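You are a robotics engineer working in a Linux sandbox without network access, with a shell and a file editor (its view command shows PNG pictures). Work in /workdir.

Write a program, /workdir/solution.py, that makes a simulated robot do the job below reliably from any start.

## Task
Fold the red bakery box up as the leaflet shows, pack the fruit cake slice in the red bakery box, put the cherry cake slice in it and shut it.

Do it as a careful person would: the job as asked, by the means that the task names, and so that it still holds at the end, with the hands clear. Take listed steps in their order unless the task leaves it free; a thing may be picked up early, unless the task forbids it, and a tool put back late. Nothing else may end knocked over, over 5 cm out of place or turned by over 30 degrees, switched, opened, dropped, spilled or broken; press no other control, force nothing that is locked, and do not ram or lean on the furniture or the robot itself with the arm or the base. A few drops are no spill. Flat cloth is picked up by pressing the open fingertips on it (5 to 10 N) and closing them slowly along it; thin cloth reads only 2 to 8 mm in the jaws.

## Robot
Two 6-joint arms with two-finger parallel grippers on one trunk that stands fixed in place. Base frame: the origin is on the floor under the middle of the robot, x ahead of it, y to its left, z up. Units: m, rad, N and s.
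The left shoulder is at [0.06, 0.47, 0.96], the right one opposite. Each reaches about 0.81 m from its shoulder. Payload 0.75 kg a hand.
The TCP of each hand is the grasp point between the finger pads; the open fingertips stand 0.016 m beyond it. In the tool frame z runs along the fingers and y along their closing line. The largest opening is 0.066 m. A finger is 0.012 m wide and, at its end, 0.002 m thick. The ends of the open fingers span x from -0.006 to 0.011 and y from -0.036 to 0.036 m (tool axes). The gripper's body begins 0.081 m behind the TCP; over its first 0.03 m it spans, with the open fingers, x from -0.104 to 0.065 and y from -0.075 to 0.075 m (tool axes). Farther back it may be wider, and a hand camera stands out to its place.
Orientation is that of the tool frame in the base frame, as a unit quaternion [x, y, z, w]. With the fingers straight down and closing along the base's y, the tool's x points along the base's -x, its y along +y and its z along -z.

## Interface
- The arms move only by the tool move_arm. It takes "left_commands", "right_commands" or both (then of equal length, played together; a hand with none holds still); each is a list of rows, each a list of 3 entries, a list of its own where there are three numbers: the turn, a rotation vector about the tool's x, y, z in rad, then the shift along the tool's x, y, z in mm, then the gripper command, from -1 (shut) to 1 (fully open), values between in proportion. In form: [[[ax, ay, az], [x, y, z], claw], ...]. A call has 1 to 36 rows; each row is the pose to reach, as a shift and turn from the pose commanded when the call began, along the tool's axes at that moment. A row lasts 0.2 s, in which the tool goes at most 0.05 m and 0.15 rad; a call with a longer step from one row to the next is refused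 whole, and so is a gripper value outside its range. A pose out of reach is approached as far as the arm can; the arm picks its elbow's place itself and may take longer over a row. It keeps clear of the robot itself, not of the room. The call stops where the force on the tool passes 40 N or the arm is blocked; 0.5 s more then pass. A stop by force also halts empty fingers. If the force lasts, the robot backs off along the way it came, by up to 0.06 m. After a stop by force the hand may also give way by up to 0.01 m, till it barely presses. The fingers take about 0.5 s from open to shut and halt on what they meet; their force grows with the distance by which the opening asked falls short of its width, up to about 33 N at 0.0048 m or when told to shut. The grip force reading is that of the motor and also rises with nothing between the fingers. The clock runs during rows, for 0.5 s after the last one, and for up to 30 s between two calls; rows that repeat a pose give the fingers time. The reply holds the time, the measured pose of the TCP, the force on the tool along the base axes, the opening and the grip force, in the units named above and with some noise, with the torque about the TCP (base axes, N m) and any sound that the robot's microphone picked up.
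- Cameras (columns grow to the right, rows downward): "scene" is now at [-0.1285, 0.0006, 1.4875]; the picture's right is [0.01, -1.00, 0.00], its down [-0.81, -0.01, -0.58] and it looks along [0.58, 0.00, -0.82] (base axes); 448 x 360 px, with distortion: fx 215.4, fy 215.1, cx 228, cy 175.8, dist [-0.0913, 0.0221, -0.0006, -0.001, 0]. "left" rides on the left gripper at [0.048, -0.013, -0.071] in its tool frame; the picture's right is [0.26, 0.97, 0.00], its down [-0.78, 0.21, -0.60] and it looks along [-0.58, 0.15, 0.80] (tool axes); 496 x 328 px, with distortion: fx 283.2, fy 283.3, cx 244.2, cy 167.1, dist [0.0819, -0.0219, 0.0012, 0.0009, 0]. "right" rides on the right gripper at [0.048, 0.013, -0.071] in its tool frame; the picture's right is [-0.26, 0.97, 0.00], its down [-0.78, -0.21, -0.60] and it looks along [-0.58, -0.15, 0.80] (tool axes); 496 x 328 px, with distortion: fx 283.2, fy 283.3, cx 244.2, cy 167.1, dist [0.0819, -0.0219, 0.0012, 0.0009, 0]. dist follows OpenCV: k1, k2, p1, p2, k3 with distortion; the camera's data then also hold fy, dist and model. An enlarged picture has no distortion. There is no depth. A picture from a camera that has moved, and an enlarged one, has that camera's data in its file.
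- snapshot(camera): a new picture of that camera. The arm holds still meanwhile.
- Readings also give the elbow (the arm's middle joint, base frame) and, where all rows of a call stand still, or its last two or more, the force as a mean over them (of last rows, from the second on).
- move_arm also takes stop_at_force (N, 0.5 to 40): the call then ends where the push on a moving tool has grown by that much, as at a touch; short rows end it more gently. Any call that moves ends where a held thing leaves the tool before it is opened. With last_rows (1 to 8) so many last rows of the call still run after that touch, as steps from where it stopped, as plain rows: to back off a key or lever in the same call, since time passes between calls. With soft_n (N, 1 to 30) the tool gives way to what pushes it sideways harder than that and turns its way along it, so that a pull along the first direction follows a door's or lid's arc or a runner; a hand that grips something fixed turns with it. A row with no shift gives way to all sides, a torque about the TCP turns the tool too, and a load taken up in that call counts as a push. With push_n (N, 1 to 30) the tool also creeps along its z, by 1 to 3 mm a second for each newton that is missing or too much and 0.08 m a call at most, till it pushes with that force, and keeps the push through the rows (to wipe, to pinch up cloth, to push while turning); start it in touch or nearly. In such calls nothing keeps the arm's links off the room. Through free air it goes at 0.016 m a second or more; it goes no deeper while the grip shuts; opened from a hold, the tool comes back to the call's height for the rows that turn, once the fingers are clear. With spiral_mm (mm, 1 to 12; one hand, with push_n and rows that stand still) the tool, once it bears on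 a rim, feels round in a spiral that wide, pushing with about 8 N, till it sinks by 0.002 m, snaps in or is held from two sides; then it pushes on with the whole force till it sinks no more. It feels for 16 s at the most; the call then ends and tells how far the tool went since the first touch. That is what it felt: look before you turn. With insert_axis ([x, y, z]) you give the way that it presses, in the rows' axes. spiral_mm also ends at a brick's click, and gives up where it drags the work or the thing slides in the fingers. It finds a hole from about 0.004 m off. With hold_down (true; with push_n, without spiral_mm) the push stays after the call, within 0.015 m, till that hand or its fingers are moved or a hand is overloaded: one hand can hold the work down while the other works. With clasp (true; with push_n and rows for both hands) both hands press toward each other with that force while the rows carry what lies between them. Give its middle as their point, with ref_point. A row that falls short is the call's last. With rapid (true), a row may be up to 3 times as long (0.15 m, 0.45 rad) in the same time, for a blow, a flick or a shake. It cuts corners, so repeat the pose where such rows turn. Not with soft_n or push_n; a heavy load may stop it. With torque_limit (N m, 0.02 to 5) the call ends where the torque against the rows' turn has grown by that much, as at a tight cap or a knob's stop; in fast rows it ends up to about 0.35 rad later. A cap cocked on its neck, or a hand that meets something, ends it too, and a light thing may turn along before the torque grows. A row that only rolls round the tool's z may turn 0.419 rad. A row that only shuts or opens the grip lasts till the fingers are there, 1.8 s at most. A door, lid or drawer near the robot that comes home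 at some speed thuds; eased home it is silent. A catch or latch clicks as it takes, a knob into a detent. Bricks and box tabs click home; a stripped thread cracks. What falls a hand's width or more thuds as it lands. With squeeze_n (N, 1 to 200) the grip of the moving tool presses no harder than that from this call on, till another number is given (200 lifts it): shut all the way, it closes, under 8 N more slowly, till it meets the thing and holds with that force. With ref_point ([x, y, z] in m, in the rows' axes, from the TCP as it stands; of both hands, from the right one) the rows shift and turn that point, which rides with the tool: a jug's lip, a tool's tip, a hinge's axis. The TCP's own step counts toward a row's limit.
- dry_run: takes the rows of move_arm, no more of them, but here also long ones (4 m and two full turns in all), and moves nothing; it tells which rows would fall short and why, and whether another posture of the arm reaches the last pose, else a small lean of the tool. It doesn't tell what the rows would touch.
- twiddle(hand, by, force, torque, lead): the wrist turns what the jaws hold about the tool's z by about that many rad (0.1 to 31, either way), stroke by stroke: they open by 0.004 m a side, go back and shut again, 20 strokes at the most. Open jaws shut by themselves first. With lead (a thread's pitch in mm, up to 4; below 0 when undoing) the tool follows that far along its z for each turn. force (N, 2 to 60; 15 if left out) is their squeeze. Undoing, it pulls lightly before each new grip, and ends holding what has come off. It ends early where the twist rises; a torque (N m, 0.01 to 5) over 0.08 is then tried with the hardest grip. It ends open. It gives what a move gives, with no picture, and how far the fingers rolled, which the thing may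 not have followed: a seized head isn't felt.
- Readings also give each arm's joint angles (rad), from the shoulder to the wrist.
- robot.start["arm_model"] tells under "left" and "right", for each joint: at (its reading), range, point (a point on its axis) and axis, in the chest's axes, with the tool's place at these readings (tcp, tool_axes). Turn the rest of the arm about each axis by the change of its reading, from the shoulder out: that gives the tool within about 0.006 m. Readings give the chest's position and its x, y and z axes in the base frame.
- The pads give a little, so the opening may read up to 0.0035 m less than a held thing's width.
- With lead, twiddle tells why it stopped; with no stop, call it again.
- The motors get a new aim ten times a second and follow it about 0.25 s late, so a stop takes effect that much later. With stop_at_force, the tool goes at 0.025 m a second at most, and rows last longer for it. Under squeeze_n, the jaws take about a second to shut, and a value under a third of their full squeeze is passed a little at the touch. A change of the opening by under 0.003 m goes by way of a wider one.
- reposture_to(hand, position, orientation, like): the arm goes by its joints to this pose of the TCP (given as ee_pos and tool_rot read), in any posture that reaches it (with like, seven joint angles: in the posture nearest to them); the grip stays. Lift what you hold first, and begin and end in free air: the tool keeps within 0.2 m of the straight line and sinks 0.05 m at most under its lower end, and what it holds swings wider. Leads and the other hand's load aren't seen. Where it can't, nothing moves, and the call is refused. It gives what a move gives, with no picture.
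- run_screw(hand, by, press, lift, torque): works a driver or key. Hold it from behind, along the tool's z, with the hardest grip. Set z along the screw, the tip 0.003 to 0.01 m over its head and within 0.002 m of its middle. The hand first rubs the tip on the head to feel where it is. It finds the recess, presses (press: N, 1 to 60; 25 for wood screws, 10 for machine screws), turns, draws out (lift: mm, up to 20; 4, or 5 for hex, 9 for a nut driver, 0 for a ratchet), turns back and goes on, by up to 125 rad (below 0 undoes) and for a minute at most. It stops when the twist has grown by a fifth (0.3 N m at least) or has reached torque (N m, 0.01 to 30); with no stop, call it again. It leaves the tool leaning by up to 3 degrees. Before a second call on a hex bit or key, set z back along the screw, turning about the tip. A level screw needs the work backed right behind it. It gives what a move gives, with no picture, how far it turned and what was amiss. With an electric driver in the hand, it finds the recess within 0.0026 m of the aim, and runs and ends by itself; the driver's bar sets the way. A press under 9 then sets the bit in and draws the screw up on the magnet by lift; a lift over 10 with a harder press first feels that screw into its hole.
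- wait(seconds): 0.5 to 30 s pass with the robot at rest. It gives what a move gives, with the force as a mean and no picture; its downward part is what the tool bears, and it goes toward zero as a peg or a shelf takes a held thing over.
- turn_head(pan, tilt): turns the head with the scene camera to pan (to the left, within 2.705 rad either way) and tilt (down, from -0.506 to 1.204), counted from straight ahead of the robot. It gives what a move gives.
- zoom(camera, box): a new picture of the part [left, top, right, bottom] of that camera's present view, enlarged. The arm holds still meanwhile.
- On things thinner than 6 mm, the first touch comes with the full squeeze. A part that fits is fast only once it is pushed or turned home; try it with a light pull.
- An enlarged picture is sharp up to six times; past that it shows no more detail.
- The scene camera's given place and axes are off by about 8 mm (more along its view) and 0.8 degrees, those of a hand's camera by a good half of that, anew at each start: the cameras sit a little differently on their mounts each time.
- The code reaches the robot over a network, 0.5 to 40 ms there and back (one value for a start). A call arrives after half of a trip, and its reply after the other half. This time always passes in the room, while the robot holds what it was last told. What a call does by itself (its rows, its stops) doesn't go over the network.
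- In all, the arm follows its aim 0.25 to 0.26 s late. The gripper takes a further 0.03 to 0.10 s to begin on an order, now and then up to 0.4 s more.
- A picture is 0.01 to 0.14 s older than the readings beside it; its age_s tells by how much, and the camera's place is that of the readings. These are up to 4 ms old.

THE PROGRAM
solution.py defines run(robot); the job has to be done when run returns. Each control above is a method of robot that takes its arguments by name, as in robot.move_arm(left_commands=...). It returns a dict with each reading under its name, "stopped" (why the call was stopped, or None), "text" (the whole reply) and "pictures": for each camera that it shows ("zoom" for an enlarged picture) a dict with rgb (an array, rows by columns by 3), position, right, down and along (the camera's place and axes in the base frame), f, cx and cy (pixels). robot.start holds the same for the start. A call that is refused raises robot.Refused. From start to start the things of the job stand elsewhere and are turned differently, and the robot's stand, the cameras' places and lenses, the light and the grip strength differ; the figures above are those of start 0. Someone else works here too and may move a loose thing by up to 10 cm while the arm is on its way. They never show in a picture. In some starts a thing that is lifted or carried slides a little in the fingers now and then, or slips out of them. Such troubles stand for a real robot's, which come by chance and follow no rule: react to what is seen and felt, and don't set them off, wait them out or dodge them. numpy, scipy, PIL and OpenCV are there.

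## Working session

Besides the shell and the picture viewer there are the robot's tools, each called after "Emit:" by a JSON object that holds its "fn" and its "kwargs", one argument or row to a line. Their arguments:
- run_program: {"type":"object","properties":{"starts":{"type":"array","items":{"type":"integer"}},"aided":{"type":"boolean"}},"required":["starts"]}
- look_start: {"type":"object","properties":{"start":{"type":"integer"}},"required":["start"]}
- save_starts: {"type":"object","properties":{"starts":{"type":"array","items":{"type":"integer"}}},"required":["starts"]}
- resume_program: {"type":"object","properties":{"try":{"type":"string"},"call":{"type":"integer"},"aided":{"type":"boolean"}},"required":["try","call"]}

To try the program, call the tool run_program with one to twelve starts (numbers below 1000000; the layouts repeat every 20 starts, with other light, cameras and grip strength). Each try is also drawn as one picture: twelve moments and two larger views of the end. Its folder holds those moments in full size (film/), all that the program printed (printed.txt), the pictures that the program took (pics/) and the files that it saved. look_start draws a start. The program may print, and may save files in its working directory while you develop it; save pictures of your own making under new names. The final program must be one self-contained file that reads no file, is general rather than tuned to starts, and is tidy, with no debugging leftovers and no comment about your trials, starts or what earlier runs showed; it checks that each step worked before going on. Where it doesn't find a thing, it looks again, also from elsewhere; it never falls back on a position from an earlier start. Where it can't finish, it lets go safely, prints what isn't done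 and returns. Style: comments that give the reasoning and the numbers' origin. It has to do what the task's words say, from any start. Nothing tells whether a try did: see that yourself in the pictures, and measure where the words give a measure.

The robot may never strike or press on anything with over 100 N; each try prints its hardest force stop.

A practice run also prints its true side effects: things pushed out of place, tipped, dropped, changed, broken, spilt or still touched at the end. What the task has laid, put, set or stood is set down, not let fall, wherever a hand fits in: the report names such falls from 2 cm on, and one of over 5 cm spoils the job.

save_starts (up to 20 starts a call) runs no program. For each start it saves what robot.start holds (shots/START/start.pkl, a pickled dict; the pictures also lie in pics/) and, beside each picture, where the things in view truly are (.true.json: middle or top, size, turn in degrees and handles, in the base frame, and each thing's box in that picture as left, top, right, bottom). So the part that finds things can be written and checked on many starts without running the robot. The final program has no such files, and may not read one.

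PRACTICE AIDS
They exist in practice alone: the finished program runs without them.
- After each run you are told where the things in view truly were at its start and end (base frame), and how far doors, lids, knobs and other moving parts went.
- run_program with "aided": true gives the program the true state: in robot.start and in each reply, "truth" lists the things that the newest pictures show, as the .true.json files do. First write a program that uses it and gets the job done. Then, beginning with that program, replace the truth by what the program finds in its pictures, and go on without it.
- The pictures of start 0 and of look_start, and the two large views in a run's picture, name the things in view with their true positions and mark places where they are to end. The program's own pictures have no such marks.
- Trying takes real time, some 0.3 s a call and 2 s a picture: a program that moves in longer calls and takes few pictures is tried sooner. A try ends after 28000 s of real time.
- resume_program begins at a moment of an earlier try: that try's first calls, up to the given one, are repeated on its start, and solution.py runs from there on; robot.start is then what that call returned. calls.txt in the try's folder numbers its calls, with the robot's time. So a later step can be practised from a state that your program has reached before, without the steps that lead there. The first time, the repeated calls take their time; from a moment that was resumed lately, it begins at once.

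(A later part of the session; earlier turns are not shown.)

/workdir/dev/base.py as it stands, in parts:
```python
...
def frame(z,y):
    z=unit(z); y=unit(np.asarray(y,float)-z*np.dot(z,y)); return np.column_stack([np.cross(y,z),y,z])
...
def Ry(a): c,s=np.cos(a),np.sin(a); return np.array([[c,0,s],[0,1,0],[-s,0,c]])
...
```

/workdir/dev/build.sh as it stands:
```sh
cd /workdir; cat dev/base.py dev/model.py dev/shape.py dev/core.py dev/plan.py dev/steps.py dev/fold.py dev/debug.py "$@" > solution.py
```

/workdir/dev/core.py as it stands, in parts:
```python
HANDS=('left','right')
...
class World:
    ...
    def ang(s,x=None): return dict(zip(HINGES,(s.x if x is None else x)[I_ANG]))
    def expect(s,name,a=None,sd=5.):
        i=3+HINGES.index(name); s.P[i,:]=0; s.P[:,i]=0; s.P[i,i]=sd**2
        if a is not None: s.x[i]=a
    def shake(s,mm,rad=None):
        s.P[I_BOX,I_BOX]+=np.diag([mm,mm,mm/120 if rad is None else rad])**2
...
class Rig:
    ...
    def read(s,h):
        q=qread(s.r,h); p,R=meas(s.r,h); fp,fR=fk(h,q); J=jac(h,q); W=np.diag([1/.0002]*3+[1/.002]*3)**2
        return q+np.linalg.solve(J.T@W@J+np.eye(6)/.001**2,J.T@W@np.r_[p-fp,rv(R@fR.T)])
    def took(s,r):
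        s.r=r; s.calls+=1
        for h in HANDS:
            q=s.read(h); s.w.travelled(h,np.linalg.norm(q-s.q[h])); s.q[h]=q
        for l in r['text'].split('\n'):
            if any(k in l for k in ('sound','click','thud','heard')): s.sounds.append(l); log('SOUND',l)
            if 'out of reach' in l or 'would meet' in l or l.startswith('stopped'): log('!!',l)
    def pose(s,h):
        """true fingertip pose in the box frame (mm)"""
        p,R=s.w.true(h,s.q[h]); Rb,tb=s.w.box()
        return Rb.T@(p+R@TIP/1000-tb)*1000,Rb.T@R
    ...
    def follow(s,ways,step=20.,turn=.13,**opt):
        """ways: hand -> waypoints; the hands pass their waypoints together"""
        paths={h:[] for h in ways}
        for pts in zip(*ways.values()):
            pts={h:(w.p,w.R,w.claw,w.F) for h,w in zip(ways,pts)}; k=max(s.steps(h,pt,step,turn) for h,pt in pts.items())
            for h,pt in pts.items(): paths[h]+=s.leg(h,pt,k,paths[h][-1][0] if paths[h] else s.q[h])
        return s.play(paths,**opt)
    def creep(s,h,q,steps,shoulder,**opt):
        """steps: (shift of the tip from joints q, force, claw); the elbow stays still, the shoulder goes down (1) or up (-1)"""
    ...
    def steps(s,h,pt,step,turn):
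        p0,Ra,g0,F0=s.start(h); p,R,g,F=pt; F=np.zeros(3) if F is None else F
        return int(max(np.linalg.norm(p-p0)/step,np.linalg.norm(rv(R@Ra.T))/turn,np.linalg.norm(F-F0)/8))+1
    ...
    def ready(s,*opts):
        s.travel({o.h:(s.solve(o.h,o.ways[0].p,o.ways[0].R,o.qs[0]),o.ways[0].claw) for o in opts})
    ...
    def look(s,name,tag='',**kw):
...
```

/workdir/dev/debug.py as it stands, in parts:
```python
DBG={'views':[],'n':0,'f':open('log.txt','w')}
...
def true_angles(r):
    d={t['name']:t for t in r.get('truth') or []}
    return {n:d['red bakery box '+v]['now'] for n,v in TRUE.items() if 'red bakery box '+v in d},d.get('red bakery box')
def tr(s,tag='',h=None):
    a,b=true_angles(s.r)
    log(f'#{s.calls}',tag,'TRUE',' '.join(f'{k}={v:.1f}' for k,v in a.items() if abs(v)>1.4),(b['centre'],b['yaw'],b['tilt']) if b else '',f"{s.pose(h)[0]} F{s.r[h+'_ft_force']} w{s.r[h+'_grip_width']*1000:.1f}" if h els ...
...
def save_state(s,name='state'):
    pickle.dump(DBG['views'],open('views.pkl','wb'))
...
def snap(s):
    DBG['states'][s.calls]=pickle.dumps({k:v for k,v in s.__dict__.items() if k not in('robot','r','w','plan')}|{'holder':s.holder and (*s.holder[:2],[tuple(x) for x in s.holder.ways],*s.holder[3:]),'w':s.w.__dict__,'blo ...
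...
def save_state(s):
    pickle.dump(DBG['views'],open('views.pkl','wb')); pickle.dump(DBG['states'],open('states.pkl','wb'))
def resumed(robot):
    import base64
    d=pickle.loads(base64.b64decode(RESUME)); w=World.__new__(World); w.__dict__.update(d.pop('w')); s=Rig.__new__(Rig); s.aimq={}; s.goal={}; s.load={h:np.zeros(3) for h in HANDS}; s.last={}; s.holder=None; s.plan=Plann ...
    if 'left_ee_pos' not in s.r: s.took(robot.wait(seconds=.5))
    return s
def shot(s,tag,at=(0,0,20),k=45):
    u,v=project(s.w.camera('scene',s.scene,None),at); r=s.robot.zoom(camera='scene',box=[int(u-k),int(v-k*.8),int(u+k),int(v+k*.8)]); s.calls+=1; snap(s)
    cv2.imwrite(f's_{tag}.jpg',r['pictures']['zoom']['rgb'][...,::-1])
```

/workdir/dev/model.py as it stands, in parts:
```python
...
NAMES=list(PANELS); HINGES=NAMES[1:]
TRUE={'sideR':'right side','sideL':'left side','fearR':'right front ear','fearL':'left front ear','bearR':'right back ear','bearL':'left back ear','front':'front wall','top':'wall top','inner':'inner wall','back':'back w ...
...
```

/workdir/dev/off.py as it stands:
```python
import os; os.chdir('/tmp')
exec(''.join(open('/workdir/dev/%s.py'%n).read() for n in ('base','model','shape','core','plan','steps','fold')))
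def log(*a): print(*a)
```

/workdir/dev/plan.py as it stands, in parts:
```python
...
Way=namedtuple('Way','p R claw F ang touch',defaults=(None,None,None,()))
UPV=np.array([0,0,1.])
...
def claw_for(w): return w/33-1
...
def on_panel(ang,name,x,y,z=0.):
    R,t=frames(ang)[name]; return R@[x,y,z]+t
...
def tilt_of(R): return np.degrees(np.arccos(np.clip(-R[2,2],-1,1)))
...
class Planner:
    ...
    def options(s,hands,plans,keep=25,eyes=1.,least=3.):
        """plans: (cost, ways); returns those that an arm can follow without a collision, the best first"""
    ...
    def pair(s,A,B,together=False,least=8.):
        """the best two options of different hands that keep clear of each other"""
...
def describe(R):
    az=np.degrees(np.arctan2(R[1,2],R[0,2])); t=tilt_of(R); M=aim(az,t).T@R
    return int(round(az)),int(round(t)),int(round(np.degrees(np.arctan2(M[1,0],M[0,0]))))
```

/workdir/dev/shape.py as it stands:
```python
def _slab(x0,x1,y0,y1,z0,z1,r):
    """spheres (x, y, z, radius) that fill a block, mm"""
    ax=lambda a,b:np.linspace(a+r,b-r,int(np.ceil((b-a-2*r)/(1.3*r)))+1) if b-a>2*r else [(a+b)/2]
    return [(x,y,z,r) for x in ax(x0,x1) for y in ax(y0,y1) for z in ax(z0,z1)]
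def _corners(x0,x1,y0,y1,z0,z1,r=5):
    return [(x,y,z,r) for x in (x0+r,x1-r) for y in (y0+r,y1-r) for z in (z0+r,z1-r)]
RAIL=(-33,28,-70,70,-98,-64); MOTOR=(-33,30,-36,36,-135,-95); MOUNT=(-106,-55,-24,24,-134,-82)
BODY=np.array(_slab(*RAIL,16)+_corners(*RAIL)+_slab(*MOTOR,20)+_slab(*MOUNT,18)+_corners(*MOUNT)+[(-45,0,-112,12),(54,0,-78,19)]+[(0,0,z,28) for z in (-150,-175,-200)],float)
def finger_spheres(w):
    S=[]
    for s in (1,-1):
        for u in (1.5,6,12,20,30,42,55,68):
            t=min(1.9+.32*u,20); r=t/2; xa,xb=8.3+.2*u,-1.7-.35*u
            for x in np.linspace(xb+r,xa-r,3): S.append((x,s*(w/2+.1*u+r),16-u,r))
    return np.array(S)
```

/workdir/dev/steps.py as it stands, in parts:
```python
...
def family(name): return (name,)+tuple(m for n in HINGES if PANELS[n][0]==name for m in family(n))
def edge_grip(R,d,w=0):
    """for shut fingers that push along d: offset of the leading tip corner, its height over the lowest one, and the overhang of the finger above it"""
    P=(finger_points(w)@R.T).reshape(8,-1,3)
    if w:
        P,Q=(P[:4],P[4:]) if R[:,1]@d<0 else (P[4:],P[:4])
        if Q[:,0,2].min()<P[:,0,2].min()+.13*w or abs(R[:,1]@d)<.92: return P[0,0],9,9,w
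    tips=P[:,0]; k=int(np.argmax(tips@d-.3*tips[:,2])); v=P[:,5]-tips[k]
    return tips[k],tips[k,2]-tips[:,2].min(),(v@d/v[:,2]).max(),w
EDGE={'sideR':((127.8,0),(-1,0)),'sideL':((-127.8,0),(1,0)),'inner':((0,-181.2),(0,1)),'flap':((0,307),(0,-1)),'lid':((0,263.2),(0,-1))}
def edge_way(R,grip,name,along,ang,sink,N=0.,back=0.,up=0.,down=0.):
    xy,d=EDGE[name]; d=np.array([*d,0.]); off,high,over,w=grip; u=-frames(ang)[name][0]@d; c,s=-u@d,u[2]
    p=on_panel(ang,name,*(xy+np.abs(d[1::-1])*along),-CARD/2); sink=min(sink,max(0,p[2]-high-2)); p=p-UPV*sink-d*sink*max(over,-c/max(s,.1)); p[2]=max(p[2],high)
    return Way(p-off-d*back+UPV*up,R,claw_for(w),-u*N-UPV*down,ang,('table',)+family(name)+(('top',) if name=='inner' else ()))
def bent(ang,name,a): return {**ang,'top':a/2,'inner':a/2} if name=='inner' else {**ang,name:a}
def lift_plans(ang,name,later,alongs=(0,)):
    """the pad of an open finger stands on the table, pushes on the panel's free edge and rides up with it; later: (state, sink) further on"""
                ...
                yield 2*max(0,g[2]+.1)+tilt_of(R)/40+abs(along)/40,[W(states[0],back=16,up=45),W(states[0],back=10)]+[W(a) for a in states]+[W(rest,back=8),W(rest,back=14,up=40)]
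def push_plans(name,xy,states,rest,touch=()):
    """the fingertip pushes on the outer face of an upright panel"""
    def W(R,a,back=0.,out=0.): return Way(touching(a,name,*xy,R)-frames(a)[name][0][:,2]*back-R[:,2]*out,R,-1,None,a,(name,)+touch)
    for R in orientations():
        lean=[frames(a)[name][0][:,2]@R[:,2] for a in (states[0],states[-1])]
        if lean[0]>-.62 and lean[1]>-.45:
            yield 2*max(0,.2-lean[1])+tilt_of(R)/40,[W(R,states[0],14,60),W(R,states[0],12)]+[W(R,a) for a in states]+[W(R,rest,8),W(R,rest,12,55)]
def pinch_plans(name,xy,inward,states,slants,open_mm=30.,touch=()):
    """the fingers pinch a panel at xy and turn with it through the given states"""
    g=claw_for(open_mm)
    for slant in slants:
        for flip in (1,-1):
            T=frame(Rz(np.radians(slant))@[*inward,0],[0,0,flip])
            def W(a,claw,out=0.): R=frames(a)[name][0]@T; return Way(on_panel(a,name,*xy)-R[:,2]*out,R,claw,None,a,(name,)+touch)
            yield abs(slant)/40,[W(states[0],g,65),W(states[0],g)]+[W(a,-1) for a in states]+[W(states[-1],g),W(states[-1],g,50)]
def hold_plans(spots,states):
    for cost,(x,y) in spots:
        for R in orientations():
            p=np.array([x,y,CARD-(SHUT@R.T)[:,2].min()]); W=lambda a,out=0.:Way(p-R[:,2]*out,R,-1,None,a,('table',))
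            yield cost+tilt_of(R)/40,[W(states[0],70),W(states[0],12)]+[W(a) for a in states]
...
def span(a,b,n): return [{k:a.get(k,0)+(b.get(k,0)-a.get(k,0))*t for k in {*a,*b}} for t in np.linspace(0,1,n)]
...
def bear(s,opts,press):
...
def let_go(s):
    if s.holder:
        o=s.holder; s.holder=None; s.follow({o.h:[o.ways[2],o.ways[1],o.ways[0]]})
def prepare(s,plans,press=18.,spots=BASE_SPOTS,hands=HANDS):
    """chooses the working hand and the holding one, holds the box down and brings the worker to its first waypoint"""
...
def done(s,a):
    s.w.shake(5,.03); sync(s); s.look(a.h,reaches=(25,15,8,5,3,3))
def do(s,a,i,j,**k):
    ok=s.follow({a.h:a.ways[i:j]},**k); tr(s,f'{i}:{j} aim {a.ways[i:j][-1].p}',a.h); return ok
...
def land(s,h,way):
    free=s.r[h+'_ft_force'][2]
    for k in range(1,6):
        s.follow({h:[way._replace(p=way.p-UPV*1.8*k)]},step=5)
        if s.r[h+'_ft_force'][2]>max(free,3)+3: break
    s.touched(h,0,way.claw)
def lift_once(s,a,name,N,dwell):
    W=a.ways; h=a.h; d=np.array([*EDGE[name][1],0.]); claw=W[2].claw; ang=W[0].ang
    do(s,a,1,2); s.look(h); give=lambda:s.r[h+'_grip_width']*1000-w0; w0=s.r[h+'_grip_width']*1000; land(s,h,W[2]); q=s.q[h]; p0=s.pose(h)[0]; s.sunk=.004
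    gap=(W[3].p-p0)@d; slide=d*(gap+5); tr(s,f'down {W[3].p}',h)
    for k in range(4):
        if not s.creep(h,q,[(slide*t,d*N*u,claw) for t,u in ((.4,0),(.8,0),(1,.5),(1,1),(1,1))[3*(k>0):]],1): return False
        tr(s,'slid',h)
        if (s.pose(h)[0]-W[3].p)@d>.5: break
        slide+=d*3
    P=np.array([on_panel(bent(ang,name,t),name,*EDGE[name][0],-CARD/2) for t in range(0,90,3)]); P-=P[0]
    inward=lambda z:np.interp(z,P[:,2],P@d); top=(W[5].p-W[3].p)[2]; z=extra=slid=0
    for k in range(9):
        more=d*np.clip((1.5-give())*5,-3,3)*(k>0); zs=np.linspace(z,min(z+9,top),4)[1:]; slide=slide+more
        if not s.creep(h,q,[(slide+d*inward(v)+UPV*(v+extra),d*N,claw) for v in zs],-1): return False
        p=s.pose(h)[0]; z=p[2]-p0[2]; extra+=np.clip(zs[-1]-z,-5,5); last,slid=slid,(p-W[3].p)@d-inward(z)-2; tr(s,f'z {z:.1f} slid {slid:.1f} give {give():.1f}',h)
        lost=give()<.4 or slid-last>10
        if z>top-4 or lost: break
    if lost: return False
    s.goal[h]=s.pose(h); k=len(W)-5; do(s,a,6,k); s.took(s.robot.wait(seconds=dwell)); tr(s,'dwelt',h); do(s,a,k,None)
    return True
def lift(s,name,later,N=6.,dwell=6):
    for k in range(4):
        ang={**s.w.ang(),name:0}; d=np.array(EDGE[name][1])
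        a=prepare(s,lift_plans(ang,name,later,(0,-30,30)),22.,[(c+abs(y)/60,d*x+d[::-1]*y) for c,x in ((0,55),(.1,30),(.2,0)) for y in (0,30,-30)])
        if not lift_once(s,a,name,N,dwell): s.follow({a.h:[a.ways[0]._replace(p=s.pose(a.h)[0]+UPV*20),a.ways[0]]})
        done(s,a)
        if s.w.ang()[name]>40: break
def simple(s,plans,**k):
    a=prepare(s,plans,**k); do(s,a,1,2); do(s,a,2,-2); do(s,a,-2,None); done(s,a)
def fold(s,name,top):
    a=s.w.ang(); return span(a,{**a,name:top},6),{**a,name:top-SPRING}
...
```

```bash
cd /workdir; cat dev/e2.py | cut -c1-250; cut -c1-170 runs/040_start0/log.txt | sed 's/(\[0\.[0-9]*, 0\.[0-9]*, 0\.[0-9]*\], [0-9.]*, 0)//' | head -70
```

```text
def rel(s,h,name,R0,d):
    g=edge_grip(R0,d,max(s.r[h+'_grip_width']*1000,1))
    A,b=true_angles(s.r); p,R=s.pose(h); Rb,tb=s.w.box(); Rt=Rz(np.radians(b['yaw'])); tip=Rt.T@(Rb@(p+R@R0.T@g[0])+tb*1000-np.r_[np.array(b['centre'][:2])*1000,740])
    Q,t=frames({name:A[name]})[name]; x=Q.T@(tip-t)
    return f"{A[name]:.0f}:{(x-np.r_[EDGE[name][0],0])@d:.1f},{x[1]:.0f},{x[2]+1.5:.1f} w{s.r[h+'_grip_width']*1000:.1f}"
def attempt(s,a,name,N,adv,sq,groups):
    R=a.ways[1].R; d=np.array([*EDGE[name][1],0.]); g=edge_grip(R,d,50); ang=s.w.ang(); h=a.h; cl=a.ways[1].claw
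    along=(a.ways[3].p+g[0]-np.r_[EDGE[name][0],0])[:2]@np.abs(d[1::-1]); ang[name]=0
    W=lambda t,**k:edge_way(R,g,name,along,bent(ang,name,t),0,**k)
    A,b=true_angles(s.r); s.w.x[:3]=b['centre'][0]*1000,b['centre'][1]*1000,np.radians(b['yaw']); s.w.P[:3,:]=0; s.w.P[:,:3]=0; s.w.shake(.7,.005)
    s.follow({h:[W(0,back=6,up=10)]}); s.look(h)
    land(s,h,W(0,back=5)); p=s.pose(h)[0]; out=[rel(s,h,name,R,d)]; s.sunk=.004
    gap=(W(0).p-p)@d+adv; q=s.q[h]
    if sq:
        cl=-1; gap=0; s.creep(h,q,[(d*0,d*N*t,-1) for t in (.5,1,1,1,1,1)],1,squeeze_n=sq)
    else: s.creep(h,q,[(d*gap*t,d*N*u,cl) for t,u in ((.4,0),(.8,0),(1,.5),(1,1),(1,1))],1)
    out.append(rel(s,h,name,R,d))
    for zs in groups:
        s.creep(h,q,[(d*gap+UPV*z,d*N,cl) for z in zs],-1); out.append(rel(s,h,name,R,d))
    log(f'#{s.calls}',name,h,describe(R),'N',N,adv,sq,' | '.join(out))
    s.follow({h:[W(8,back=10),W(0,back=14,up=10)]},squeeze_n=200); s.w.shake(6,.04); sync(s)
def debug_view(s,*a): s.calls+=1; snap(s)
def run(robot):
    s=resumed(robot); t0=time.time()
    try:
          for name,h in (('sideL','right'),):
            plans=[p for p in lift_plans(s.w.ang(),name,[(s.w.ang(),0,50,0)],(0,-30)) if tilt_of(p[1][0].R)<10]
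            a=prepare(s,plans,22.,[(0,(30,0))],hands=[h]); r=np.arange
            for N,adv,sq,groups in ((5,4,0,[r(2,11,2),r(12,21,2)]),(5,4,0,[r(2,21,2)]),(3,0,2,[r(2,11,2),r(12,19,2)]),(3,0,4,[r(2,11,2),r(12,19,2)]),(5,4,0,[r(6,22,7)]),(10,5,0,[r(2,21,2)])): attempt(s,a,name,N,adv,sq,groups)
            s.follow({a.h:[a.ways[0]]}); let_go(s)
    except Exception: import traceback; log(traceback.format_exc()[-900:])
    finally: save_state(s); log(time.time()-t0,s.r['time_s'])
pair cost 2.2 gap 27 [('right', 2.0, 17, (0, 9, 105)), ('left', 0.3, 78, (0, 0, 30))] 21 60
#22 held 22 TRUE   [29.1  4.3  4.2] F[-2.4, 2.3, 28.1] w0.0
felt left 1.2 sd 2.4
felt right 0.5 sd 1.4
#30 sideL right (0, 9, 105) N 5 4 0 0:-3.1,-0,0.8 w50.2 | 0:1.0,-1,1.1 w51.5 | 5:0.7,-1,0.9 w50.9 | 1:10.6,-9,20.8 w49.9
felt right 0.2 sd 1.2
#36 sideL right (0, 9, 105) N 5 4 0 1:-5.2,1,0.1 w49.9 | 1:0.3,0,0.3 w51.8 | 0:10.6,-6,22.9 w50.0
felt right 0.0 sd 1.1
#43 sideL right (0, 9, 105) N 3 0 2 0:-5.1,-1,0.7 w50.3 | 0:-0.1,-3,0.7 w42.1 | 1:10.4,-9,13.6 w28.8 | 1:24.6,-12,25.4 w0.1
felt right 0.1 sd 1.1
#51 sideL right (0, 9, 105) N 3 0 4 1:-3.1,1,-0.2 w50.0 | 1:0.5,1,-0.2 w41.5 | 1:15.4,-7,16.9 w20.4 | 1:24.4,-10,24.5 w0.0
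felt right -0.0 sd 1.1
#58 sideL right (0, 9, 105) N 5 4 0 1:-3.1,2,-0.4 w50.5 | 1:0.6,1,-0.2 w51.5 | 14:1.0,0,-0.1 w51.2
felt right 0.2 sd 1.1
#64 sideL right (0, 9, 105) N 10 5 0 0:-4.5,1,0.7 w50.2 | 0:1.1,-0,0.6 w52.6 | 0:16.8,-15,24.0 w50.2
125.92129015922546 85.7
```

```bash
cd /workdir; cat > dev/fold.py <<'EOF'
def turned(w,Q,about): return w._replace(p=about+Q@(w.p-about),R=Q@w.R)
def tip_plans(ang,top):
    """one hand pinches the right side and tips the base up about the left side's crease"""
    about=np.array([-76.5,0,CARD/2])
    for y in (30,50,10):
        for cost,W in pinch_plans('sideR',(106,y),(-1,0),[ang],(0,-15,15,-30,30),touch=tuple(NAMES)):
            arc=[turned(W[2],Ry(-np.radians(t)),about) for t in np.linspace(0,top,5)]
            yield cost+abs(y-30)/60,W[:2]+arc+arc[-2::-1]+W[-2:]
def tip_base(s,top=42):
    P=s.plan; ang=s.w.ang(); let_go(s)
    a,b=P.pair(P.options(['left'],tip_plans(ang,top)),P.options(['right'],hold_plans([(0,(-112,0)),(.1,(-112,-30)),(.1,(-112,30))],[ang]),60,.3))
    s.ready(a,b); s.look(a.h); s.look(b.h); s.follow({b.h:[b.ways[1]]}); bear(s,[b],16); s.holder=b; s.look(a.h)
    do(s,a,1,2); do(s,a,2,3); do(s,a,3,7); s.took(s.robot.wait(seconds=3)); tr(s,'dwelt',a.h); shot(s,'tip',(0,40,40),60); do(s,a,7,-2); do(s,a,-2,None); let_go(s); done(s,a)
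EOF
cat > dev/e1.py <<'EOF'
def side(s,n,hands):
    a=s.w.ang(); st=lambda v:{**a,n:v}
    lift(s,n,[(st(58),6,48,6),(st(75),12,42,3),(st(95),14,36,2),(st(120),12,30,2),(st(146),8,30,2),(st(120),12,30,0),(st(95),14,36,0),(st(72),12,40,0)],hands=hands)
def ear(s,n,xy,top=150):
    a=s.w.ang(); st=span(a,{**a,n:top},7)
    o=prepare(s,push_plans(n,xy,st,{**a,n:70}))
    do(s,o,1,2); do(s,o,2,-2); s.took(s.robot.wait(seconds=5)); tr(s,'dwelt',o.h); s.follow({o.h:o.ways[5:-3][::-1]+o.ways[-2:]}); done(s,o); tr(s,n)
def run(robot):
    s=resumed(robot); t0=time.time()
    try:
        side(s,'sideR',['left'])
        if s.w.ang()['sideR']<60: return
        tip_base(s); side(s,'sideL',HANDS)
        if s.w.ang()['sideL']<60: return
        for n,x in (('fearL',-108),('fearR',108)): ear(s,n,(x,-112),135)
        shot(s,'ears')
    except Exception: import traceback; log(traceback.format_exc()[-900:])
    finally: save_state(s); log(time.time()-t0,s.r['time_s'])
EOF
python - <<'EOF'
import re
p='/workdir/dev/steps.py'; t=open(p).read()
t=t.replace("def lift(s,name,later,N=6.,dwell=6):","def lift(s,name,later,N=6.,dwell=6,hands=HANDS):").replace("for y in (0,30,-30)])","for y in (0,30,-30)],hands)")
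open(p,'w').write(t)
EOF
cat > dev/last.sh <<'EOF'
d=$(ls -dt /workdir/runs/* | head -1); echo $d; sed -e 's/(\[0\.\([0-9]*\), \(-\?\)0\.\([0-9]*\), 0\.[0-9]*\], \([-0-9]*\)\.0, \([0-9]*\))/<\1 \2\3 \4 t\5>/' -e 's/  */ /g' -e 's/ TRUE//' $d/log.txt | cut -c1-${1:-200}; tail -4 $d/printed.txt | cut -c1-200; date
EOF
sh dev/build.sh dev/setup.py dev/resume.py dev/e1.py
cat > /tmp/t3.py <<'EOF'
exec(open('/workdir/dev/off.py').read())
w=World(379,141,np.radians(36)); P=Planner(w); w.expect('sideR',82); ang=w.ang()
a,b=P.pair(P.options(['left'],tip_plans(ang,42)),P.options(['right'],hold_plans([(0,(-112,0)),(.1,(-112,-30)),(.1,(-112,30))],[ang]),60,.3))
print([x.p.round() for x in a.ways])
EOF
python /tmp/t3.py
```

```text
pair cost 1.5 gap 27 [('left', 0.8, 35, (180, 8, -90)), ('right', 0.7, 56, (60, 12, 60))] 10 60
[array([90., 30., 95.]), array([81., 30., 31.]), array([81., 30., 31.]), array([73., 30., 59.]), array([60., 30., 85.]), array([ 42.,  30., 108.]), array([ 21.,  30., 128.]), array([ 42.,  30., 108.]), array([60., 30., 85.]), array([73., 30., 59.]), array([81., 30., 31.]), array([81., 30., 31.]), array([88., 30., 80.])]
```

Emit:
{"fn": "resume_program", "kwargs": {
  "try": "030_start0",
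  "call": 16,
  "aided": true
}}

```text
start 0: the program ran to its end; ended at 75 s after 53 calls; force stops 1, the hardest at 40 N; side effects: sb box is still touched; picture: runs/042_start0/film.png
truly, at the start (base frame, m): red bakery box middle [0.351, 0.151, 0.741], turned 32.0 degrees; fruit cake slice middle [0.536, -0.107, 0.76], turned -56.0 degrees; red bakery box inside top [0.35, 0.153, 0.743], turned 32.0 degrees; cherry cake slice middle [0.613, -0.061, 0.76], turned -63.0 degrees; red bakery box back wall middle [0.298, 0.236, 0.741], turned to -0.0 degrees (shut 90.0, open 0.0); red bakery box left side middle [0.264, 0.097, 0.741], turned to -0.0 degrees (shut 90.0, open 0.0); red bakery box left back ear middle [0.212, 0.182, 0.741], turned to 0.0 degrees (shut 90.0, open 0.0); red bakery box front wall middle [0.404, 0.067, 0.741], turned to -0.0 degrees (shut 90.0, open 0.0); red bakery box right side middle [0.438, 0.205, 0.741], turned to -0.0 degrees (shut 90.0, open 0.0); red bakery box right back ear middle [0.385, 0.29, 0.741], turned to 0.0 degrees (shut 90.0, open 0.0); red bakery box left front ear middle [0.317, 0.013, 0.741], turned to -0.0 degrees (shut 90.0, open 0.0); red bakery box wall top middle [0.419, 0.042, 0.741], turned to -0.0 degrees (shut 90.0, open 0.0); red bakery box lid middle [0.248, 0.316, 0.741], turned to 0.0 degrees (shut 90.0, open 0.0); red bakery box right front ear middle [0.49, 0.12, 0.741], turned to -0.0 degrees (shut 90.0, open 0.0); red bakery box inner wall middle [0.434, 0.018, 0.741], turned to 0.0 degrees (shut 90.0, open 0.0); red bakery box right lid wing middle [0.324, 0.367, 0.741], turned to 0.0 degrees (shut 90.0, open 0.0)
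truly, at the end (base frame, m): red bakery box middle [0.381, 0.145, 0.741], turned 35.0 degrees; fruit cake slice middle [0.536, -0.107, 0.76], turned -56.0 degrees; red bakery box inside top [0.38, 0.147, 0.743], turned 35.0 degrees; cherry cake slice middle [0.613, -0.061, 0.76], turned -63.0 degrees; red bakery box left side middle [0.297, 0.087, 0.742], turned to 1.2 degrees (shut 90.0, open 0.0); red bakery box right side middle [0.462, 0.202, 0.754], turned to 28.6 degrees (shut 90.0, open 0.0); red bakery box left front ear middle [0.355, 0.005, 0.742], turned to 0.1 degrees (shut 90.0, open 0.0); red bakery box front wall middle [0.438, 0.064, 0.742], turned to 0.1 degrees (shut 90.0, open 0.0); red bakery box right front ear middle [0.519, 0.12, 0.754], turned to -0.1 degrees (shut 90.0, open 0.0); red bakery box left back ear middle [0.24, 0.168, 0.742], turned to 0.1 degrees (shut 90.0, open 0.0); red bakery box right back ear middle [0.405, 0.283, 0.754], turned to -0.1 degrees (shut 90.0, open 0.0); red bakery box back wall middle [0.323, 0.227, 0.741], turned to 0.1 degrees (shut 90.0, open 0.0); red bakery box wall top middle [0.455, 0.04, 0.742], turned to -0.0 degrees (shut 90.0, open 0.0); red bakery box inner wall middle [0.471, 0.017, 0.742], turned to -0.0 degrees (shut 90.0, open 0.0); red bakery box left lid wing middle [0.192, 0.254, 0.742], turned to 0.5 degrees (shut 90.0, open 0.0); red bakery box right lid wing middle [0.342, 0.359, 0.742], turned to 0.3 degrees (shut 90.0, open 0.0)
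truly, parts that move: red bakery box back wall turns from 90 (shut) to 0 (open) degrees: -0 at the start, -0 to 0.1 on the way, 0.1 at the end; red bakery box left side turns from 90 (shut) to 0 (open) degrees: -0 at the start, -0 to 1.2 on the way, 1.2 at the end; red bakery box left back ear turns from 90 (shut) to 0 (open) degrees: 0 at the start, 0 to 0.1 on the way, 0.1 at the end; red bakery box front wall turns from 90 (shut) to 0 (open) degrees: -0 at the start, -0 to 0.1 on the way, 0.1 at the end; red bakery box right side turns from 90 (shut) to 0 (open) degrees: -0 at the start, -0 to 61.3 on the way, 28.6 at the end; red bakery box right back ear turns from 90 (shut) to 0 (open) degrees: 0 at the start, -0.1 to 0 on the way, -0.1 at the end; red bakery box left front ear turns from 90 (shut) to 0 (open) degrees: -0 at the start, -0 to 0.1 on the way, 0.1 at the end; red bakery box wall top turns from 90 (shut) to 0 (open) degrees: -0 at the start, -0 to -0 on the way, -0 at the end
```

```bash
cd /workdir; sh dev/last.sh 170
```

```text
/workdir/runs/042_start0
pair cost 2.8 gap 30 [('left', 1.6, 40, (-120, 23, -30)), ('right', 1.2, 53, (30, 24, 150))] 25 60
#20 held 22 <381 142 36 t0> [-59.7 -1.3 4.7] F[-9.2, -20.2, 19.4] w0.0
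felt right -0.4 sd 2.2
#22 1:2 aim [109.5 -3.8 16.9] <381 142 36 t0> [110.5 -5.3 13.8] F[3.9, -0.9, 5.3] w49.8
felt left 1.3 sd 1.0
#24 down [103.5 -3.8 6.9] <381 142 36 t0> [110. -6.1 7.5] F[-1.7, 3.0, 15.0] w49.5
#25 slid <381 143 36 t0> [106.7 -5.8 8.2] F[6.5, 10.6, 10.7] w50.9
#26 slid <381 143 36 t0> [104.8 -6.1 8.4] F[4.2, 12.1, 10.8] w51.1
#27 slid <381 143 36 t0> [102.6 -6.1 8.6] F[1.5, 13.3, 7.5] w51.6
#28 z 9.9 slid -0.5 give 2.3 sideR=10.0 <381 142 35 t0> [101.2 -6.8 17.4] F[21.5, 3.6, -9.7] w52.1
#29 z 17.8 slid -1.1 give 2.2 sideR=16.9 <381 142 35 t1> [100. -6.6 25.3] F[19.1, 3.5, -8.8] w52.0
#30 z 26.5 slid 14.0 give 0.1 sideR=1.9 <381 142 35 t0> [ 81. -10. 34.] F[12.8, -7.1, -7.2] w49.9
pair cost 1.9 gap 30 [('left', 1.6, 40, (-120, 23, -30)), ('right', 0.3, 54, (30, 24, 150))] 13 1
#35 1:2 aim [109.5 -3.8 16.9] sideR=2.0 <381 143 35 t0> [109.1 -1.1 15. ] F[4.6, -0.7, 4.7] w49.9
felt left 0.5 sd 1.0
#37 down [103.5 -3.8 6.9] sideR=2.0 <381 143 35 t0> [108.2 -0.5 7.3] F[-9.2, 6.3, 17.5] w49.4
#38 slid sideR=2.0 <381 143 35 t0> [106.4 -0.4 8. ] F[5.2, 10.1, 10.3] w50.9
#39 slid sideR=2.0 <381 143 35 t0> [104.3 -0.8 8.1] F[6.7, 10.4, 9.7] w51.2
#40 slid sideR=2.0 <381 143 35 t0> [103.6 -0.8 8.1] F[6.7, 11.9, 9.5] w51.1
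#41 slid sideR=2.0 <381 143 35 t0> [101.8 -0.4 8.3] F[6.3, 12.1, 8.2] w51.7
#42 z 11.2 slid 0.1 give 2.2 sideR=13.2 <381 143 35 t0> [100.5 -0.2 18.4] F[15.3, 5.4, -7.6] w52.1
#43 z 19.2 slid -0.2 give 1.6 sideR=22.4 <381 143 35 t0> [98.5 -0.2 26.5] F[21.4, 3.8, -7.6] w51.5
#44 z 29.3 slid 3.1 give 1.1 sideR=41.4 <381 143 35 t0> [90.2 -2. 36.6] F[17.6, 1.6, -4.5] w51.0
#45 z 35.3 slid 13.2 give 0.6 sideR=61.3 <381 143 35 t0> [75.6 -3.7 42.6] F[12.3, -0.9, -5.5] w50.5
!! stopped in row 4 (right hand): the force on the tool passed its limit at 40 N (the readings are from after the stop); the commanded pose is now the measured one
pair cost 1.9 gap 30 [('left', 1.6, 40, (-120, 23, -30)), ('right', 0.3, 15, (30, 24, 150))] 14 1
#52 held 22 sideR=28.2 <38 144 35 t0> [-59.1 -3.5 5.3] F[-5.6, -15.0, 20.8] w0.0
felt right 0.2 sd 1.1
#54 1:2 aim [109.5 -3.8 16.9] sideR=28.2 <38 144 35 t0> [109.9 -2.4 17.5] F[3.9, -1.3, 5.3] w50.1
felt left 0.7 sd 1.1
#56 down [103.5 -3.8 6.9] sideR=28.2 <381 144 35 t0> [108.5 -1. 7.4] F[-5.7, 5.8, 13.7] w49.4
#57 slid sideR=28.2 <381 145 35 t0> [101.3 -1.2 8. ] F[4.1, 8.7, 6.3] w50.7
#58 z 8.4 slid 13.5 give -0.1 sideR=36.7 <381 145 35 t0> [87.6 -3.1 15.8] F[7.0, -2.6, -10.1] w50.0
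pair cost 1.9 gap 30 [('left', 1.6, 40, (-120, 23, -30)), ('right', 0.3, 15, (30, 24, 150))] 14 1
#63 1:2 aim [109.5 -3.8 16.9] sideR=28.6 <381 145 35 t0> [109.1 -4. 16.5] F[4.0, -0.7, 4.9] w49.9
felt left 0.7 sd 1.1
#65 down [103.5 -3.8 6.9] sideR=28.6 <381 145 35 t0> [108.6 -3.2 7.4] F[-1.3, 2.7, 11.5] w49.4
#66 slid sideR=28.6 <381 145 35 t0> [102.5 -3. 8.1] F[0.2, 7.2, 0.1] w50.7
#67 z 9.1 slid 12.4 give 0.1 sideR=35.6 <381 145 35 t0> [88.5 -7.3 16.5] F[13.6, -6.7, -10.7] w50.0
115.73944783210754 75.4
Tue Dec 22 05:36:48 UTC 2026
```

```bash
cd /workdir; cat > dev/e2.py <<'EOF'
def leaning(u,lean,slant,flip):
    c,s=np.cos(np.radians(lean)),np.sin(np.radians(lean)); out=u*c+UPV*s
    return frame(u*s-UPV*c,out*flip)@Ry(np.radians(slant))
def attempt(s,h,name,R,N,D):
    d=np.array([*EDGE[name][1],0.]); g=edge_grip(R,d,50); ang=s.w.ang(); cl=claw_for(50); ang[name]=0
    W=lambda t,**k:edge_way(R,g,name,0,bent(ang,name,t),0,**k)
    s.follow({h:[W(0,back=8,up=14),W(0,back=6,up=9)]}); s.w.shake(2,.01); s.look(h); w0=s.r[h+'_grip_width']*1000
    land(s,h,W(0,back=4)); p=s.pose(h)[0]; s.sunk=.004; out=[]
    def note(): out.append(f"{true_angles(s.r)[0].get(name,-9):.0f}/{s.pose(h)[0][2]-p[2]:.1f}/{s.r[h+'_grip_width']*1000-w0:.1f}")
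    gap=(W(0).p-p)@d+4; q=s.q[h]
    s.creep(h,q,[(d*gap*t,d*u,cl) for t,u in ((.5,0),(1,1),(1,2),(1,2))],1); note()
    s.creep(h,q,[(d*gap,d*u-UPV*D,cl) for u in (2,2,N,N)],1); note(); out.append(f"Fz{s.r[h+'_ft_force'][2]:.0f}")
    s.creep(h,q,[(d*gap+UPV*z,d*N,cl) for z in (5,11)],-1); note()
    for t in (1,1,2):
        s.took(s.robot.wait(seconds=t)); note()
        if out[-1][0] in '012' and out[-1][1]=='/': break
    log(describe(R),'N',N,'D',D,' '.join(out))
    s.goal[h]=s.pose(h); s.follow({h:[W(8,back=10),W(0,back=14,up=10)]})
def debug_view(s,*a): s.calls+=1; snap(s)
def log2(*a): print(*a,file=DBG['f'],flush=True)
def log(*a):
    if a[0]!='felt': log2(*a)
def run(robot):
    s=resumed(robot); t0=time.time()
    try:
          for name,h in (('sideR','left'),):
            u=-np.array([*EDGE[name][1],0.])
            plans=[p for p in lift_plans(s.w.ang(),name,[(s.w.ang(),0,50,0)],(0,)) if tilt_of(p[1][0].R)<10]
            a=prepare(s,plans,17.,[(0,(-55,0))],hands=[h]); flip=np.sign(a.ways[1].R[:,1]@u)
            for lean in (-8,-22,-34):
                for N,D in ((3,0),(7,0),(3,14),(7,14)): attempt(s,h,name,leaning(u,lean,0,flip),N,D)
            s.follow({a.h:[a.ways[0]]}); let_go(s)
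    except Exception: import traceback; log(traceback.format_exc()[-900:])
    finally: save_state(s); log(time.time()-t0,s.r['time_s'])
EOF
sh dev/build.sh dev/setup.py dev/resume.py dev/e2.py
```

```text
(no output)
```

Emit:
{"fn": "resume_program", "kwargs": {
  "try": "030_start0",
  "call": 16,
  "aided": true
}}

```text
start 0: the program ran to its end; ended at 168 s after 127 calls; force stops 0; side effects: none; picture: runs/043_start0/film.png
truly, at the start (base frame, m): red bakery box middle [0.351, 0.151, 0.741], turned 32.0 degrees; fruit cake slice middle [0.536, -0.107, 0.76], turned -56.0 degrees; red bakery box inside top [0.35, 0.153, 0.743], turned 32.0 degrees; cherry cake slice middle [0.613, -0.061, 0.76], turned -63.0 degrees; red bakery box back wall middle [0.298, 0.236, 0.741], turned to -0.0 degrees (shut 90.0, open 0.0); red bakery box left side middle [0.264, 0.097, 0.741], turned to -0.0 degrees (shut 90.0, open 0.0); red bakery box left back ear middle [0.212, 0.182, 0.741], turned to 0.0 degrees (shut 90.0, open 0.0); red bakery box front wall middle [0.404, 0.067, 0.741], turned to -0.0 degrees (shut 90.0, open 0.0); red bakery box right side middle [0.438, 0.205, 0.741], turned to -0.0 degrees (shut 90.0, open 0.0); red bakery box right back ear middle [0.385, 0.29, 0.741], turned to 0.0 degrees (shut 90.0, open 0.0); red bakery box left front ear middle [0.317, 0.013, 0.741], turned to -0.0 degrees (shut 90.0, open 0.0); red bakery box wall top middle [0.419, 0.042, 0.741], turned to -0.0 degrees (shut 90.0, open 0.0); red bakery box lid middle [0.248, 0.316, 0.741], turned to 0.0 degrees (shut 90.0, open 0.0); red bakery box right front ear middle [0.49, 0.12, 0.741], turned to -0.0 degrees (shut 90.0, open 0.0); red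 bakery box inner wall middle [0.434, 0.018, 0.741], turned to 0.0 degrees (shut 90.0, open 0.0); red bakery box right lid wing middle [0.324, 0.367, 0.741], turned to 0.0 degrees (shut 90.0, open 0.0)
truly, at the end (base frame, m): red bakery box middle [0.383, 0.147, 0.742], turned 34.0 degrees; fruit cake slice middle [0.536, -0.107, 0.76], turned -56.0 degrees; red bakery box inside top [0.382, 0.148, 0.743], turned 34.0 degrees; cherry cake slice middle [0.613, -0.061, 0.76], turned -63.0 degrees; red bakery box right side middle [0.467, 0.205, 0.742], turned to 0.4 degrees (shut 90.0, open 0.0); red bakery box left side middle [0.298, 0.089, 0.742], turned to 1.1 degrees (shut 90.0, open 0.0); red bakery box right front ear middle [0.523, 0.122, 0.742], turned to 0.0 degrees (shut 90.0, open 0.0); red bakery box left front ear middle [0.355, 0.007, 0.742], turned to 0.0 degrees (shut 90.0, open 0.0); red bakery box right back ear middle [0.41, 0.287, 0.742], turned to 0.0 degrees (shut 90.0, open 0.0); red bakery box left back ear middle [0.242, 0.171, 0.742], turned to 0.1 degrees (shut 90.0, open 0.0); red bakery box front wall middle [0.439, 0.065, 0.742], turned to 0.0 degrees (shut 90.0, open 0.0); red bakery box wall top middle [0.455, 0.041, 0.742], turned to -0.0 degrees (shut 90.0, open 0.0); red bakery box back wall middle [0.326, 0.229, 0.742], turned to -0.0 degrees (shut 90.0, open 0.0); red bakery box inner wall middle [0.472, 0.018, 0.742], turned to -0.0 degrees (shut 90.0, open 0.0); red bakery box right lid wing middle [0.346, 0.361, 0.742], turned to 0.2 degrees (shut 90.0, open 0.0); red bakery box left lid wing middle [0.195, 0.258, 0.742], turned to 0.3 degrees (shut 90.0, open 0.0)
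truly, parts that move: red bakery box back wall turns from 90 (shut) to 0 (open) degrees: -0 at the start, -0 to 0.5 on the way, -0 at the end; red bakery box left side turns from 90 (shut) to 0 (open) degrees: -0 at the start, -0 to 1.2 on the way, 1.1 at the end; red bakery box left back ear turns from 90 (shut) to 0 (open) degrees: 0 at the start, 0 to 0.1 on the way, 0.1 at the end; red bakery box front wall turns from 90 (shut) to 0 (open) degrees: -0 at the start, -0 to 0.1 on the way, 0 at the end; red bakery box right side turns from 90 (shut) to 0 (open) degrees: -0 at the start, -0 to 10.2 on the way, 0.4 at the end; red bakery box right back ear turns from 90 (shut) to 0 (open) degrees: 0 at the start, 0 to 0 on the way, 0 at the end; red bakery box left front ear turns from 90 (shut) to 0 (open) degrees: -0 at the start, -0 to -0 on the way, 0 at the end; red bakery box wall top turns from 90 (shut) to 0 (open) degrees: -0 at the start, -0 to -0 on the way, -0 at the end
```

```bash
cd /workdir; sh dev/last.sh 170
```

```text
/workdir/runs/043_start0
pair cost 1.7 gap 29 [('left', 1.1, 72, (-150, 9, -60)), ('right', 0.7, 51, (30, 24, 0))] 13 60
#21 held 17 <381 143 36 t0> [-58. 0.5 5.4] F[-7.9, -19.6, 16.6] w0.0
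(180, 8, -90) N 3 D 0 0/0.3/1.1 0/0.5/1.0 Fz9 7/9.2/1.0 7/9.8/1.1 7/10.2/1.1 7/10.8/1.1
(180, 8, -90) N 7 D 0 0/0.5/0.9 0/0.7/1.1 Fz10 9/11.0/1.5 9/11.7/1.7 9/12.2/1.7 9/12.7/1.7
(180, 8, -90) N 3 D 14 -0/0.5/0.8 -0/0.1/0.5 Fz18 7/8.8/1.6 7/9.6/1.6 7/10.2/1.3 7/11.1/1.3
(180, 8, -90) N 7 D 14 0/1.0/0.9 0/0.8/1.4 Fz17 9/9.4/2.3 9/10.7/2.3 9/11.4/2.2 9/12.2/1.7
(180, 22, -90) N 3 D 0 -0/0.2/0.5 -0/0.8/0.5 Fz7 0/10.1/0.0 0/11.4/0.0
(180, 22, -90) N 7 D 0 0/0.9/0.5 0/1.1/1.0 Fz8 8/9.5/1.4 9/10.4/1.5 9/10.9/1.2 9/11.5/1.2
(180, 22, -90) N 3 D 14 -0/0.3/0.4 -0/-0.2/0.1 Fz16 0/10.9/0.1 0/12.0/0.1
(180, 22, -90) N 7 D 14 0/1.0/0.7 0/0.4/0.7 Fz16 10/11.4/2.2 10/11.9/1.9 10/12.6/1.9 10/13.3/1.8
(180, 34, -90) N 3 D 0 -0/0.8/0.4 -0/0.7/1.0 Fz8 1/10.6/0.2 1/11.5/0.2
(180, 34, -90) N 7 D 0 1/0.5/0.5 1/0.9/1.1 Fz8 1/13.4/-0.3 1/13.7/-0.3
(180, 34, -90) N 3 D 14 1/0.5/0.4 1/-0.4/-0.4 Fz16 1/11.4/0.2 1/11.8/0.2
(180, 34, -90) N 7 D 14 1/0.2/0.2 1/-0.3/0.0 Fz14 0/13.5/0.2 0/14.0/0.2
277.7174735069275 167.5
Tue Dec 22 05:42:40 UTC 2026
```

```bash
cd /workdir; python - <<'EOF'
p='/workdir/dev/steps.py'; t=open(p).read()
a=t.index('def edge_grip'); b=t.index('def push_plans')
t=t[:a]+'''def bent(ang,name,a): return {**ang,'top':a/2,'inner':a/2} if name=='inner' else {**ang,name:a}
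'''+t[b:]
a=t.index('def lift_once'); b=t.index('def simple')
t=t[:a]+t[b:]
open(p,'w').write(t)
EOF
cat > dev/fold.py <<'EOF'
EDGE={'sideR':((127.8,0),(-1,0)),'sideL':((-127.8,0),(1,0)),'inner':((0,-181.2),(0,1)),'flap':((0,307),(0,-1))}
def leaning(d,lean,slant,flip):
    """tool whose fingers close along d, its top leaning towards d; also the direction from the rear finger to the leading one"""
    c,s=np.cos(np.radians(lean)),np.sin(np.radians(lean)); ahead=d*c-UPV*s
    return frame(-d*s-UPV*c,ahead*flip)@Ry(np.radians(slant)),ahead
def lift_plans(ang,name,rise,later,alongs=(0,-25,25,-45,45)):
    """rise: states while the pad carries the edge; later: (state, distance of the fingertip from the edge, opening, lean)"""
    xy,d=EDGE[name]; d=np.array([*d,0.]); touch=('table','top','front')*(name=='inner')+('table',)+family(name)
    for along in alongs:
        for slant in (0,-8,8,-16,16):
            for flip in (1,-1):
                def W(a,sink=0.,w=50.,lean=-8.,back=0.,up=0.,floor=False):
                    R,ahead=leaning(d,lean,slant,flip); p=on_panel(a,name,*(xy+d[:2]*sink+np.abs(d[1::-1])*along),-CARD/2)
                    if floor: p[2]=0
                    return Way(p+ahead*w/2-d*back+UPV*(up+5*abs(R[2,0])),R,claw_for(w),None,a,touch)
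                yield abs(slant)/10+abs(along)/50,([W(ang,back=8,up=60,floor=True),W(ang,back=7,up=10,floor=True),W(ang,back=4,floor=True),W(ang,floor=True)]
                    +[W(a) for a in rise]+[W(*x) for x in later]+[W(*later[-1],back=8),W(*later[-1],back=10,up=45)])
def lift(s,name,rise,later,peak,N=4.,dwell=6,hands=HANDS):
    ang=s.w.ang(); d=np.array([*EDGE[name][1],0.])
    a=prepare(s,lift_plans(ang,name,rise,later),17.,[(c+abs(y)/60,d[:2]*x+d[1::-1]*y) for c,x in ((.4,55),(0,30),(0,0),(.1,-30)) for y in (0,30,-30)],hands)
    W=a.ways; h=a.h; claw=W[2].claw; n=4+len(rise)
    do(s,a,1,2); s.look(h); w0=s.r[h+'_grip_width']*1000; land(s,h,W[2]); p=s.pose(h)[0]; q=s.q[h]; s.sunk=.004; slide=d*((W[3].p-p)@d+4)
    for k in range(3):
        s.creep(h,q,[(slide*t,d*N*u,claw) for t,u in ((.5,0),(1,.3),(1,.7),(1,1),(1,1))[3*(k>0):]],1); tr(s,f'slid {W[3].p}',h)
        if s.r[h+'_grip_width']*1000-w0>.7: break
        slide=slide+d*2.5
    s.creep(h,q,[(slide+w.p-W[3].p,d*N,claw) for w in W[4:n]],-1); tr(s,f'rose {W[n-1].p}',h)
    s.goal[h]=s.pose(h); do(s,a,n,n+peak+1); s.took(s.robot.wait(seconds=dwell)); tr(s,'dwelt',h); do(s,a,n+peak+1,None); done(s,a)
def raise_side(s,n,hands=HANDS):
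    for k in range(3):
        a=s.w.ang(); st=lambda v:{**a,n:v}
        lift(s,n,[st(v) for v in (9,19,30,42) if v>a[n]] or [a],[(st(60),10,48),(st(80),16,42),(st(100),16,36),(st(122),14,30),(st(146),12,30),(st(120),14,30),(st(95),16,36),(st(74),16,40)],4,hands=hands)
        if s.w.ang()[n]>72: return
EOF
cat > dev/e1.py <<'EOF'
def ear(s,n,xy,top=150):
    a=s.w.ang(); st=span(a,{**a,n:top},7)
    o=prepare(s,push_plans(n,xy,st,{**a,n:70}))
    do(s,o,1,2); do(s,o,2,-2); s.took(s.robot.wait(seconds=5)); tr(s,'dwelt',o.h); s.follow({o.h:o.ways[5:-3][::-1]+o.ways[-2:]}); done(s,o); tr(s,n)
def run(robot):
    s=resumed(robot); t0=time.time()
    try:
        for n in ('sideL','sideR'):
            raise_side(s,n)
            if s.w.ang()[n]<60: return
        for n,x in (('fearL',-108),('fearR',108)): ear(s,n,(x,-112),135)
        shot(s,'ears')
    except Exception: import traceback; log(traceback.format_exc()[-900:])
    finally: save_state(s); log(time.time()-t0,s.r['time_s'])
EOF
sh dev/build.sh dev/setup.py dev/resume.py dev/e1.py
cat > /tmp/t3.py <<'EOF'
exec(open('/workdir/dev/off.py').read())
w=World(379,141,np.radians(36)); P=Planner(w); a=w.ang()
for n in ('sideL','sideR'):
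    st=lambda v:{**a,n:v}
    for h in HANDS:
        A=P.options([h],lift_plans(a,n,[st(v) for v in (9,19,30,42)],[(st(60),10,48),(st(80),16,42),(st(100),16,36),(st(122),14,30),(st(146),12,30),(st(120),14,30),(st(95),16,36),(st(74),16,40)])); print(n,h,len(A),[(round(a.cost,1),round(a.gap),describe(a.ways[1].R),a.ways[1].p.round()) for a in A[:3]])
EOF
python /tmp/t3.py
```

```text
sideL left 19 [(np.float64(0.7), 20, (0, 8, 90), array([-110.,    0.,   13.])), (np.float64(1.2), 34, (0, 8, 90), array([-110.,  -25.,   13.])), (np.float64(1.4), 27, (45, 11, 135), array([-110.,    0.,   14.]))]
sideL right 0 []
sideR left 25 [(np.float64(0.7), 59, (180, 8, -90), array([110.,   0.,  13.])), (np.float64(1.0), 59, (180, 8, 90), array([110.,   0.,  13.])), (np.float64(1.2), 59, (180, 8, -90), array([110., -25.,  13.]))]
sideR right 0 []
```

```bash
cd /workdir; python - <<'EOF'
p='/workdir/dev/fold.py'; t=open(p).read()
t=t.replace("""            for flip in (1,-1):
                def W(a,sink=0.,w=50.,lean=-8.,back=0.,up=0.,floor=False):
                    R,ahead=leaning(d,lean,slant,flip);""","""            for flip,more in product((1,-1),(0,12,24)):
                def W(a,sink=0.,w=50.,part=0.,back=0.,up=0.,floor=False):
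                    R,ahead=leaning(d,-8-more*part,slant,flip);""").replace("yield abs(slant)/10+abs(along)/50,","yield abs(slant)/10+abs(along)/50+more/40,")
t=t.replace("[(st(60),10,48),(st(80),16,42),(st(100),16,36),(st(122),14,30),(st(146),12,30),(st(120),14,30),(st(95),16,36),(st(74),16,40)]","[(st(60),10,48,.3),(st(80),16,42,.6),(st(100),16,36,.8),(st(122),14,30,1),(st(146),12,30,1),(st(120),14,30,1),(st(95),16,36,1),(st(74),16,40,1)]")
t="from itertools import product\n"+t
open(p,'w').write(t)
p='/tmp/t3.py'; t=open(p).read()
t=t.replace("[(st(60),10,48),(st(80),16,42),(st(100),16,36),(st(122),14,30),(st(146),12,30),(st(120),14,30),(st(95),16,36),(st(74),16,40)]","[(st(60),10,48,.3),(st(80),16,42,.6),(st(100),16,36,.8),(st(122),14,30,1),(st(146),12,30,1),(st(120),14,30,1),(st(95),16,36,1),(st(74),16,40,1)]")
open(p,'w').write(t)
EOF
python /tmp/t3.py; sh dev/build.sh dev/setup.py dev/resume.py dev/e1.py
```

```text
sideL left 25 [(np.float64(0.7), 20, (0, 8, 90), array([-110.,    0.,   13.])), (np.float64(1.1), 20, (0, 8, 90), array([-110.,    0.,   13.])), (np.float64(1.2), 34, (0, 8, 90), array([-110.,  -25.,   13.]))]
sideL right 25 [(np.float64(2.0), 23, (0, 8, -90), array([-110.,  -25.,   13.])), (np.float64(2.0), 17, (0, 8, 90), array([-110.,    0.,   13.])), (np.float64(2.1), 35, (0, 8, -90), array([-110.,  -45.,   13.]))]
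sideR left 25 [(np.float64(0.7), 59, (180, 8, -90), array([110.,   0.,  13.])), (np.float64(1.0), 59, (180, 8, 90), array([110.,   0.,  13.])), (np.float64(1.1), 60, (180, 8, -90), array([110.,   0.,  13.]))]
sideR right 0 []
```

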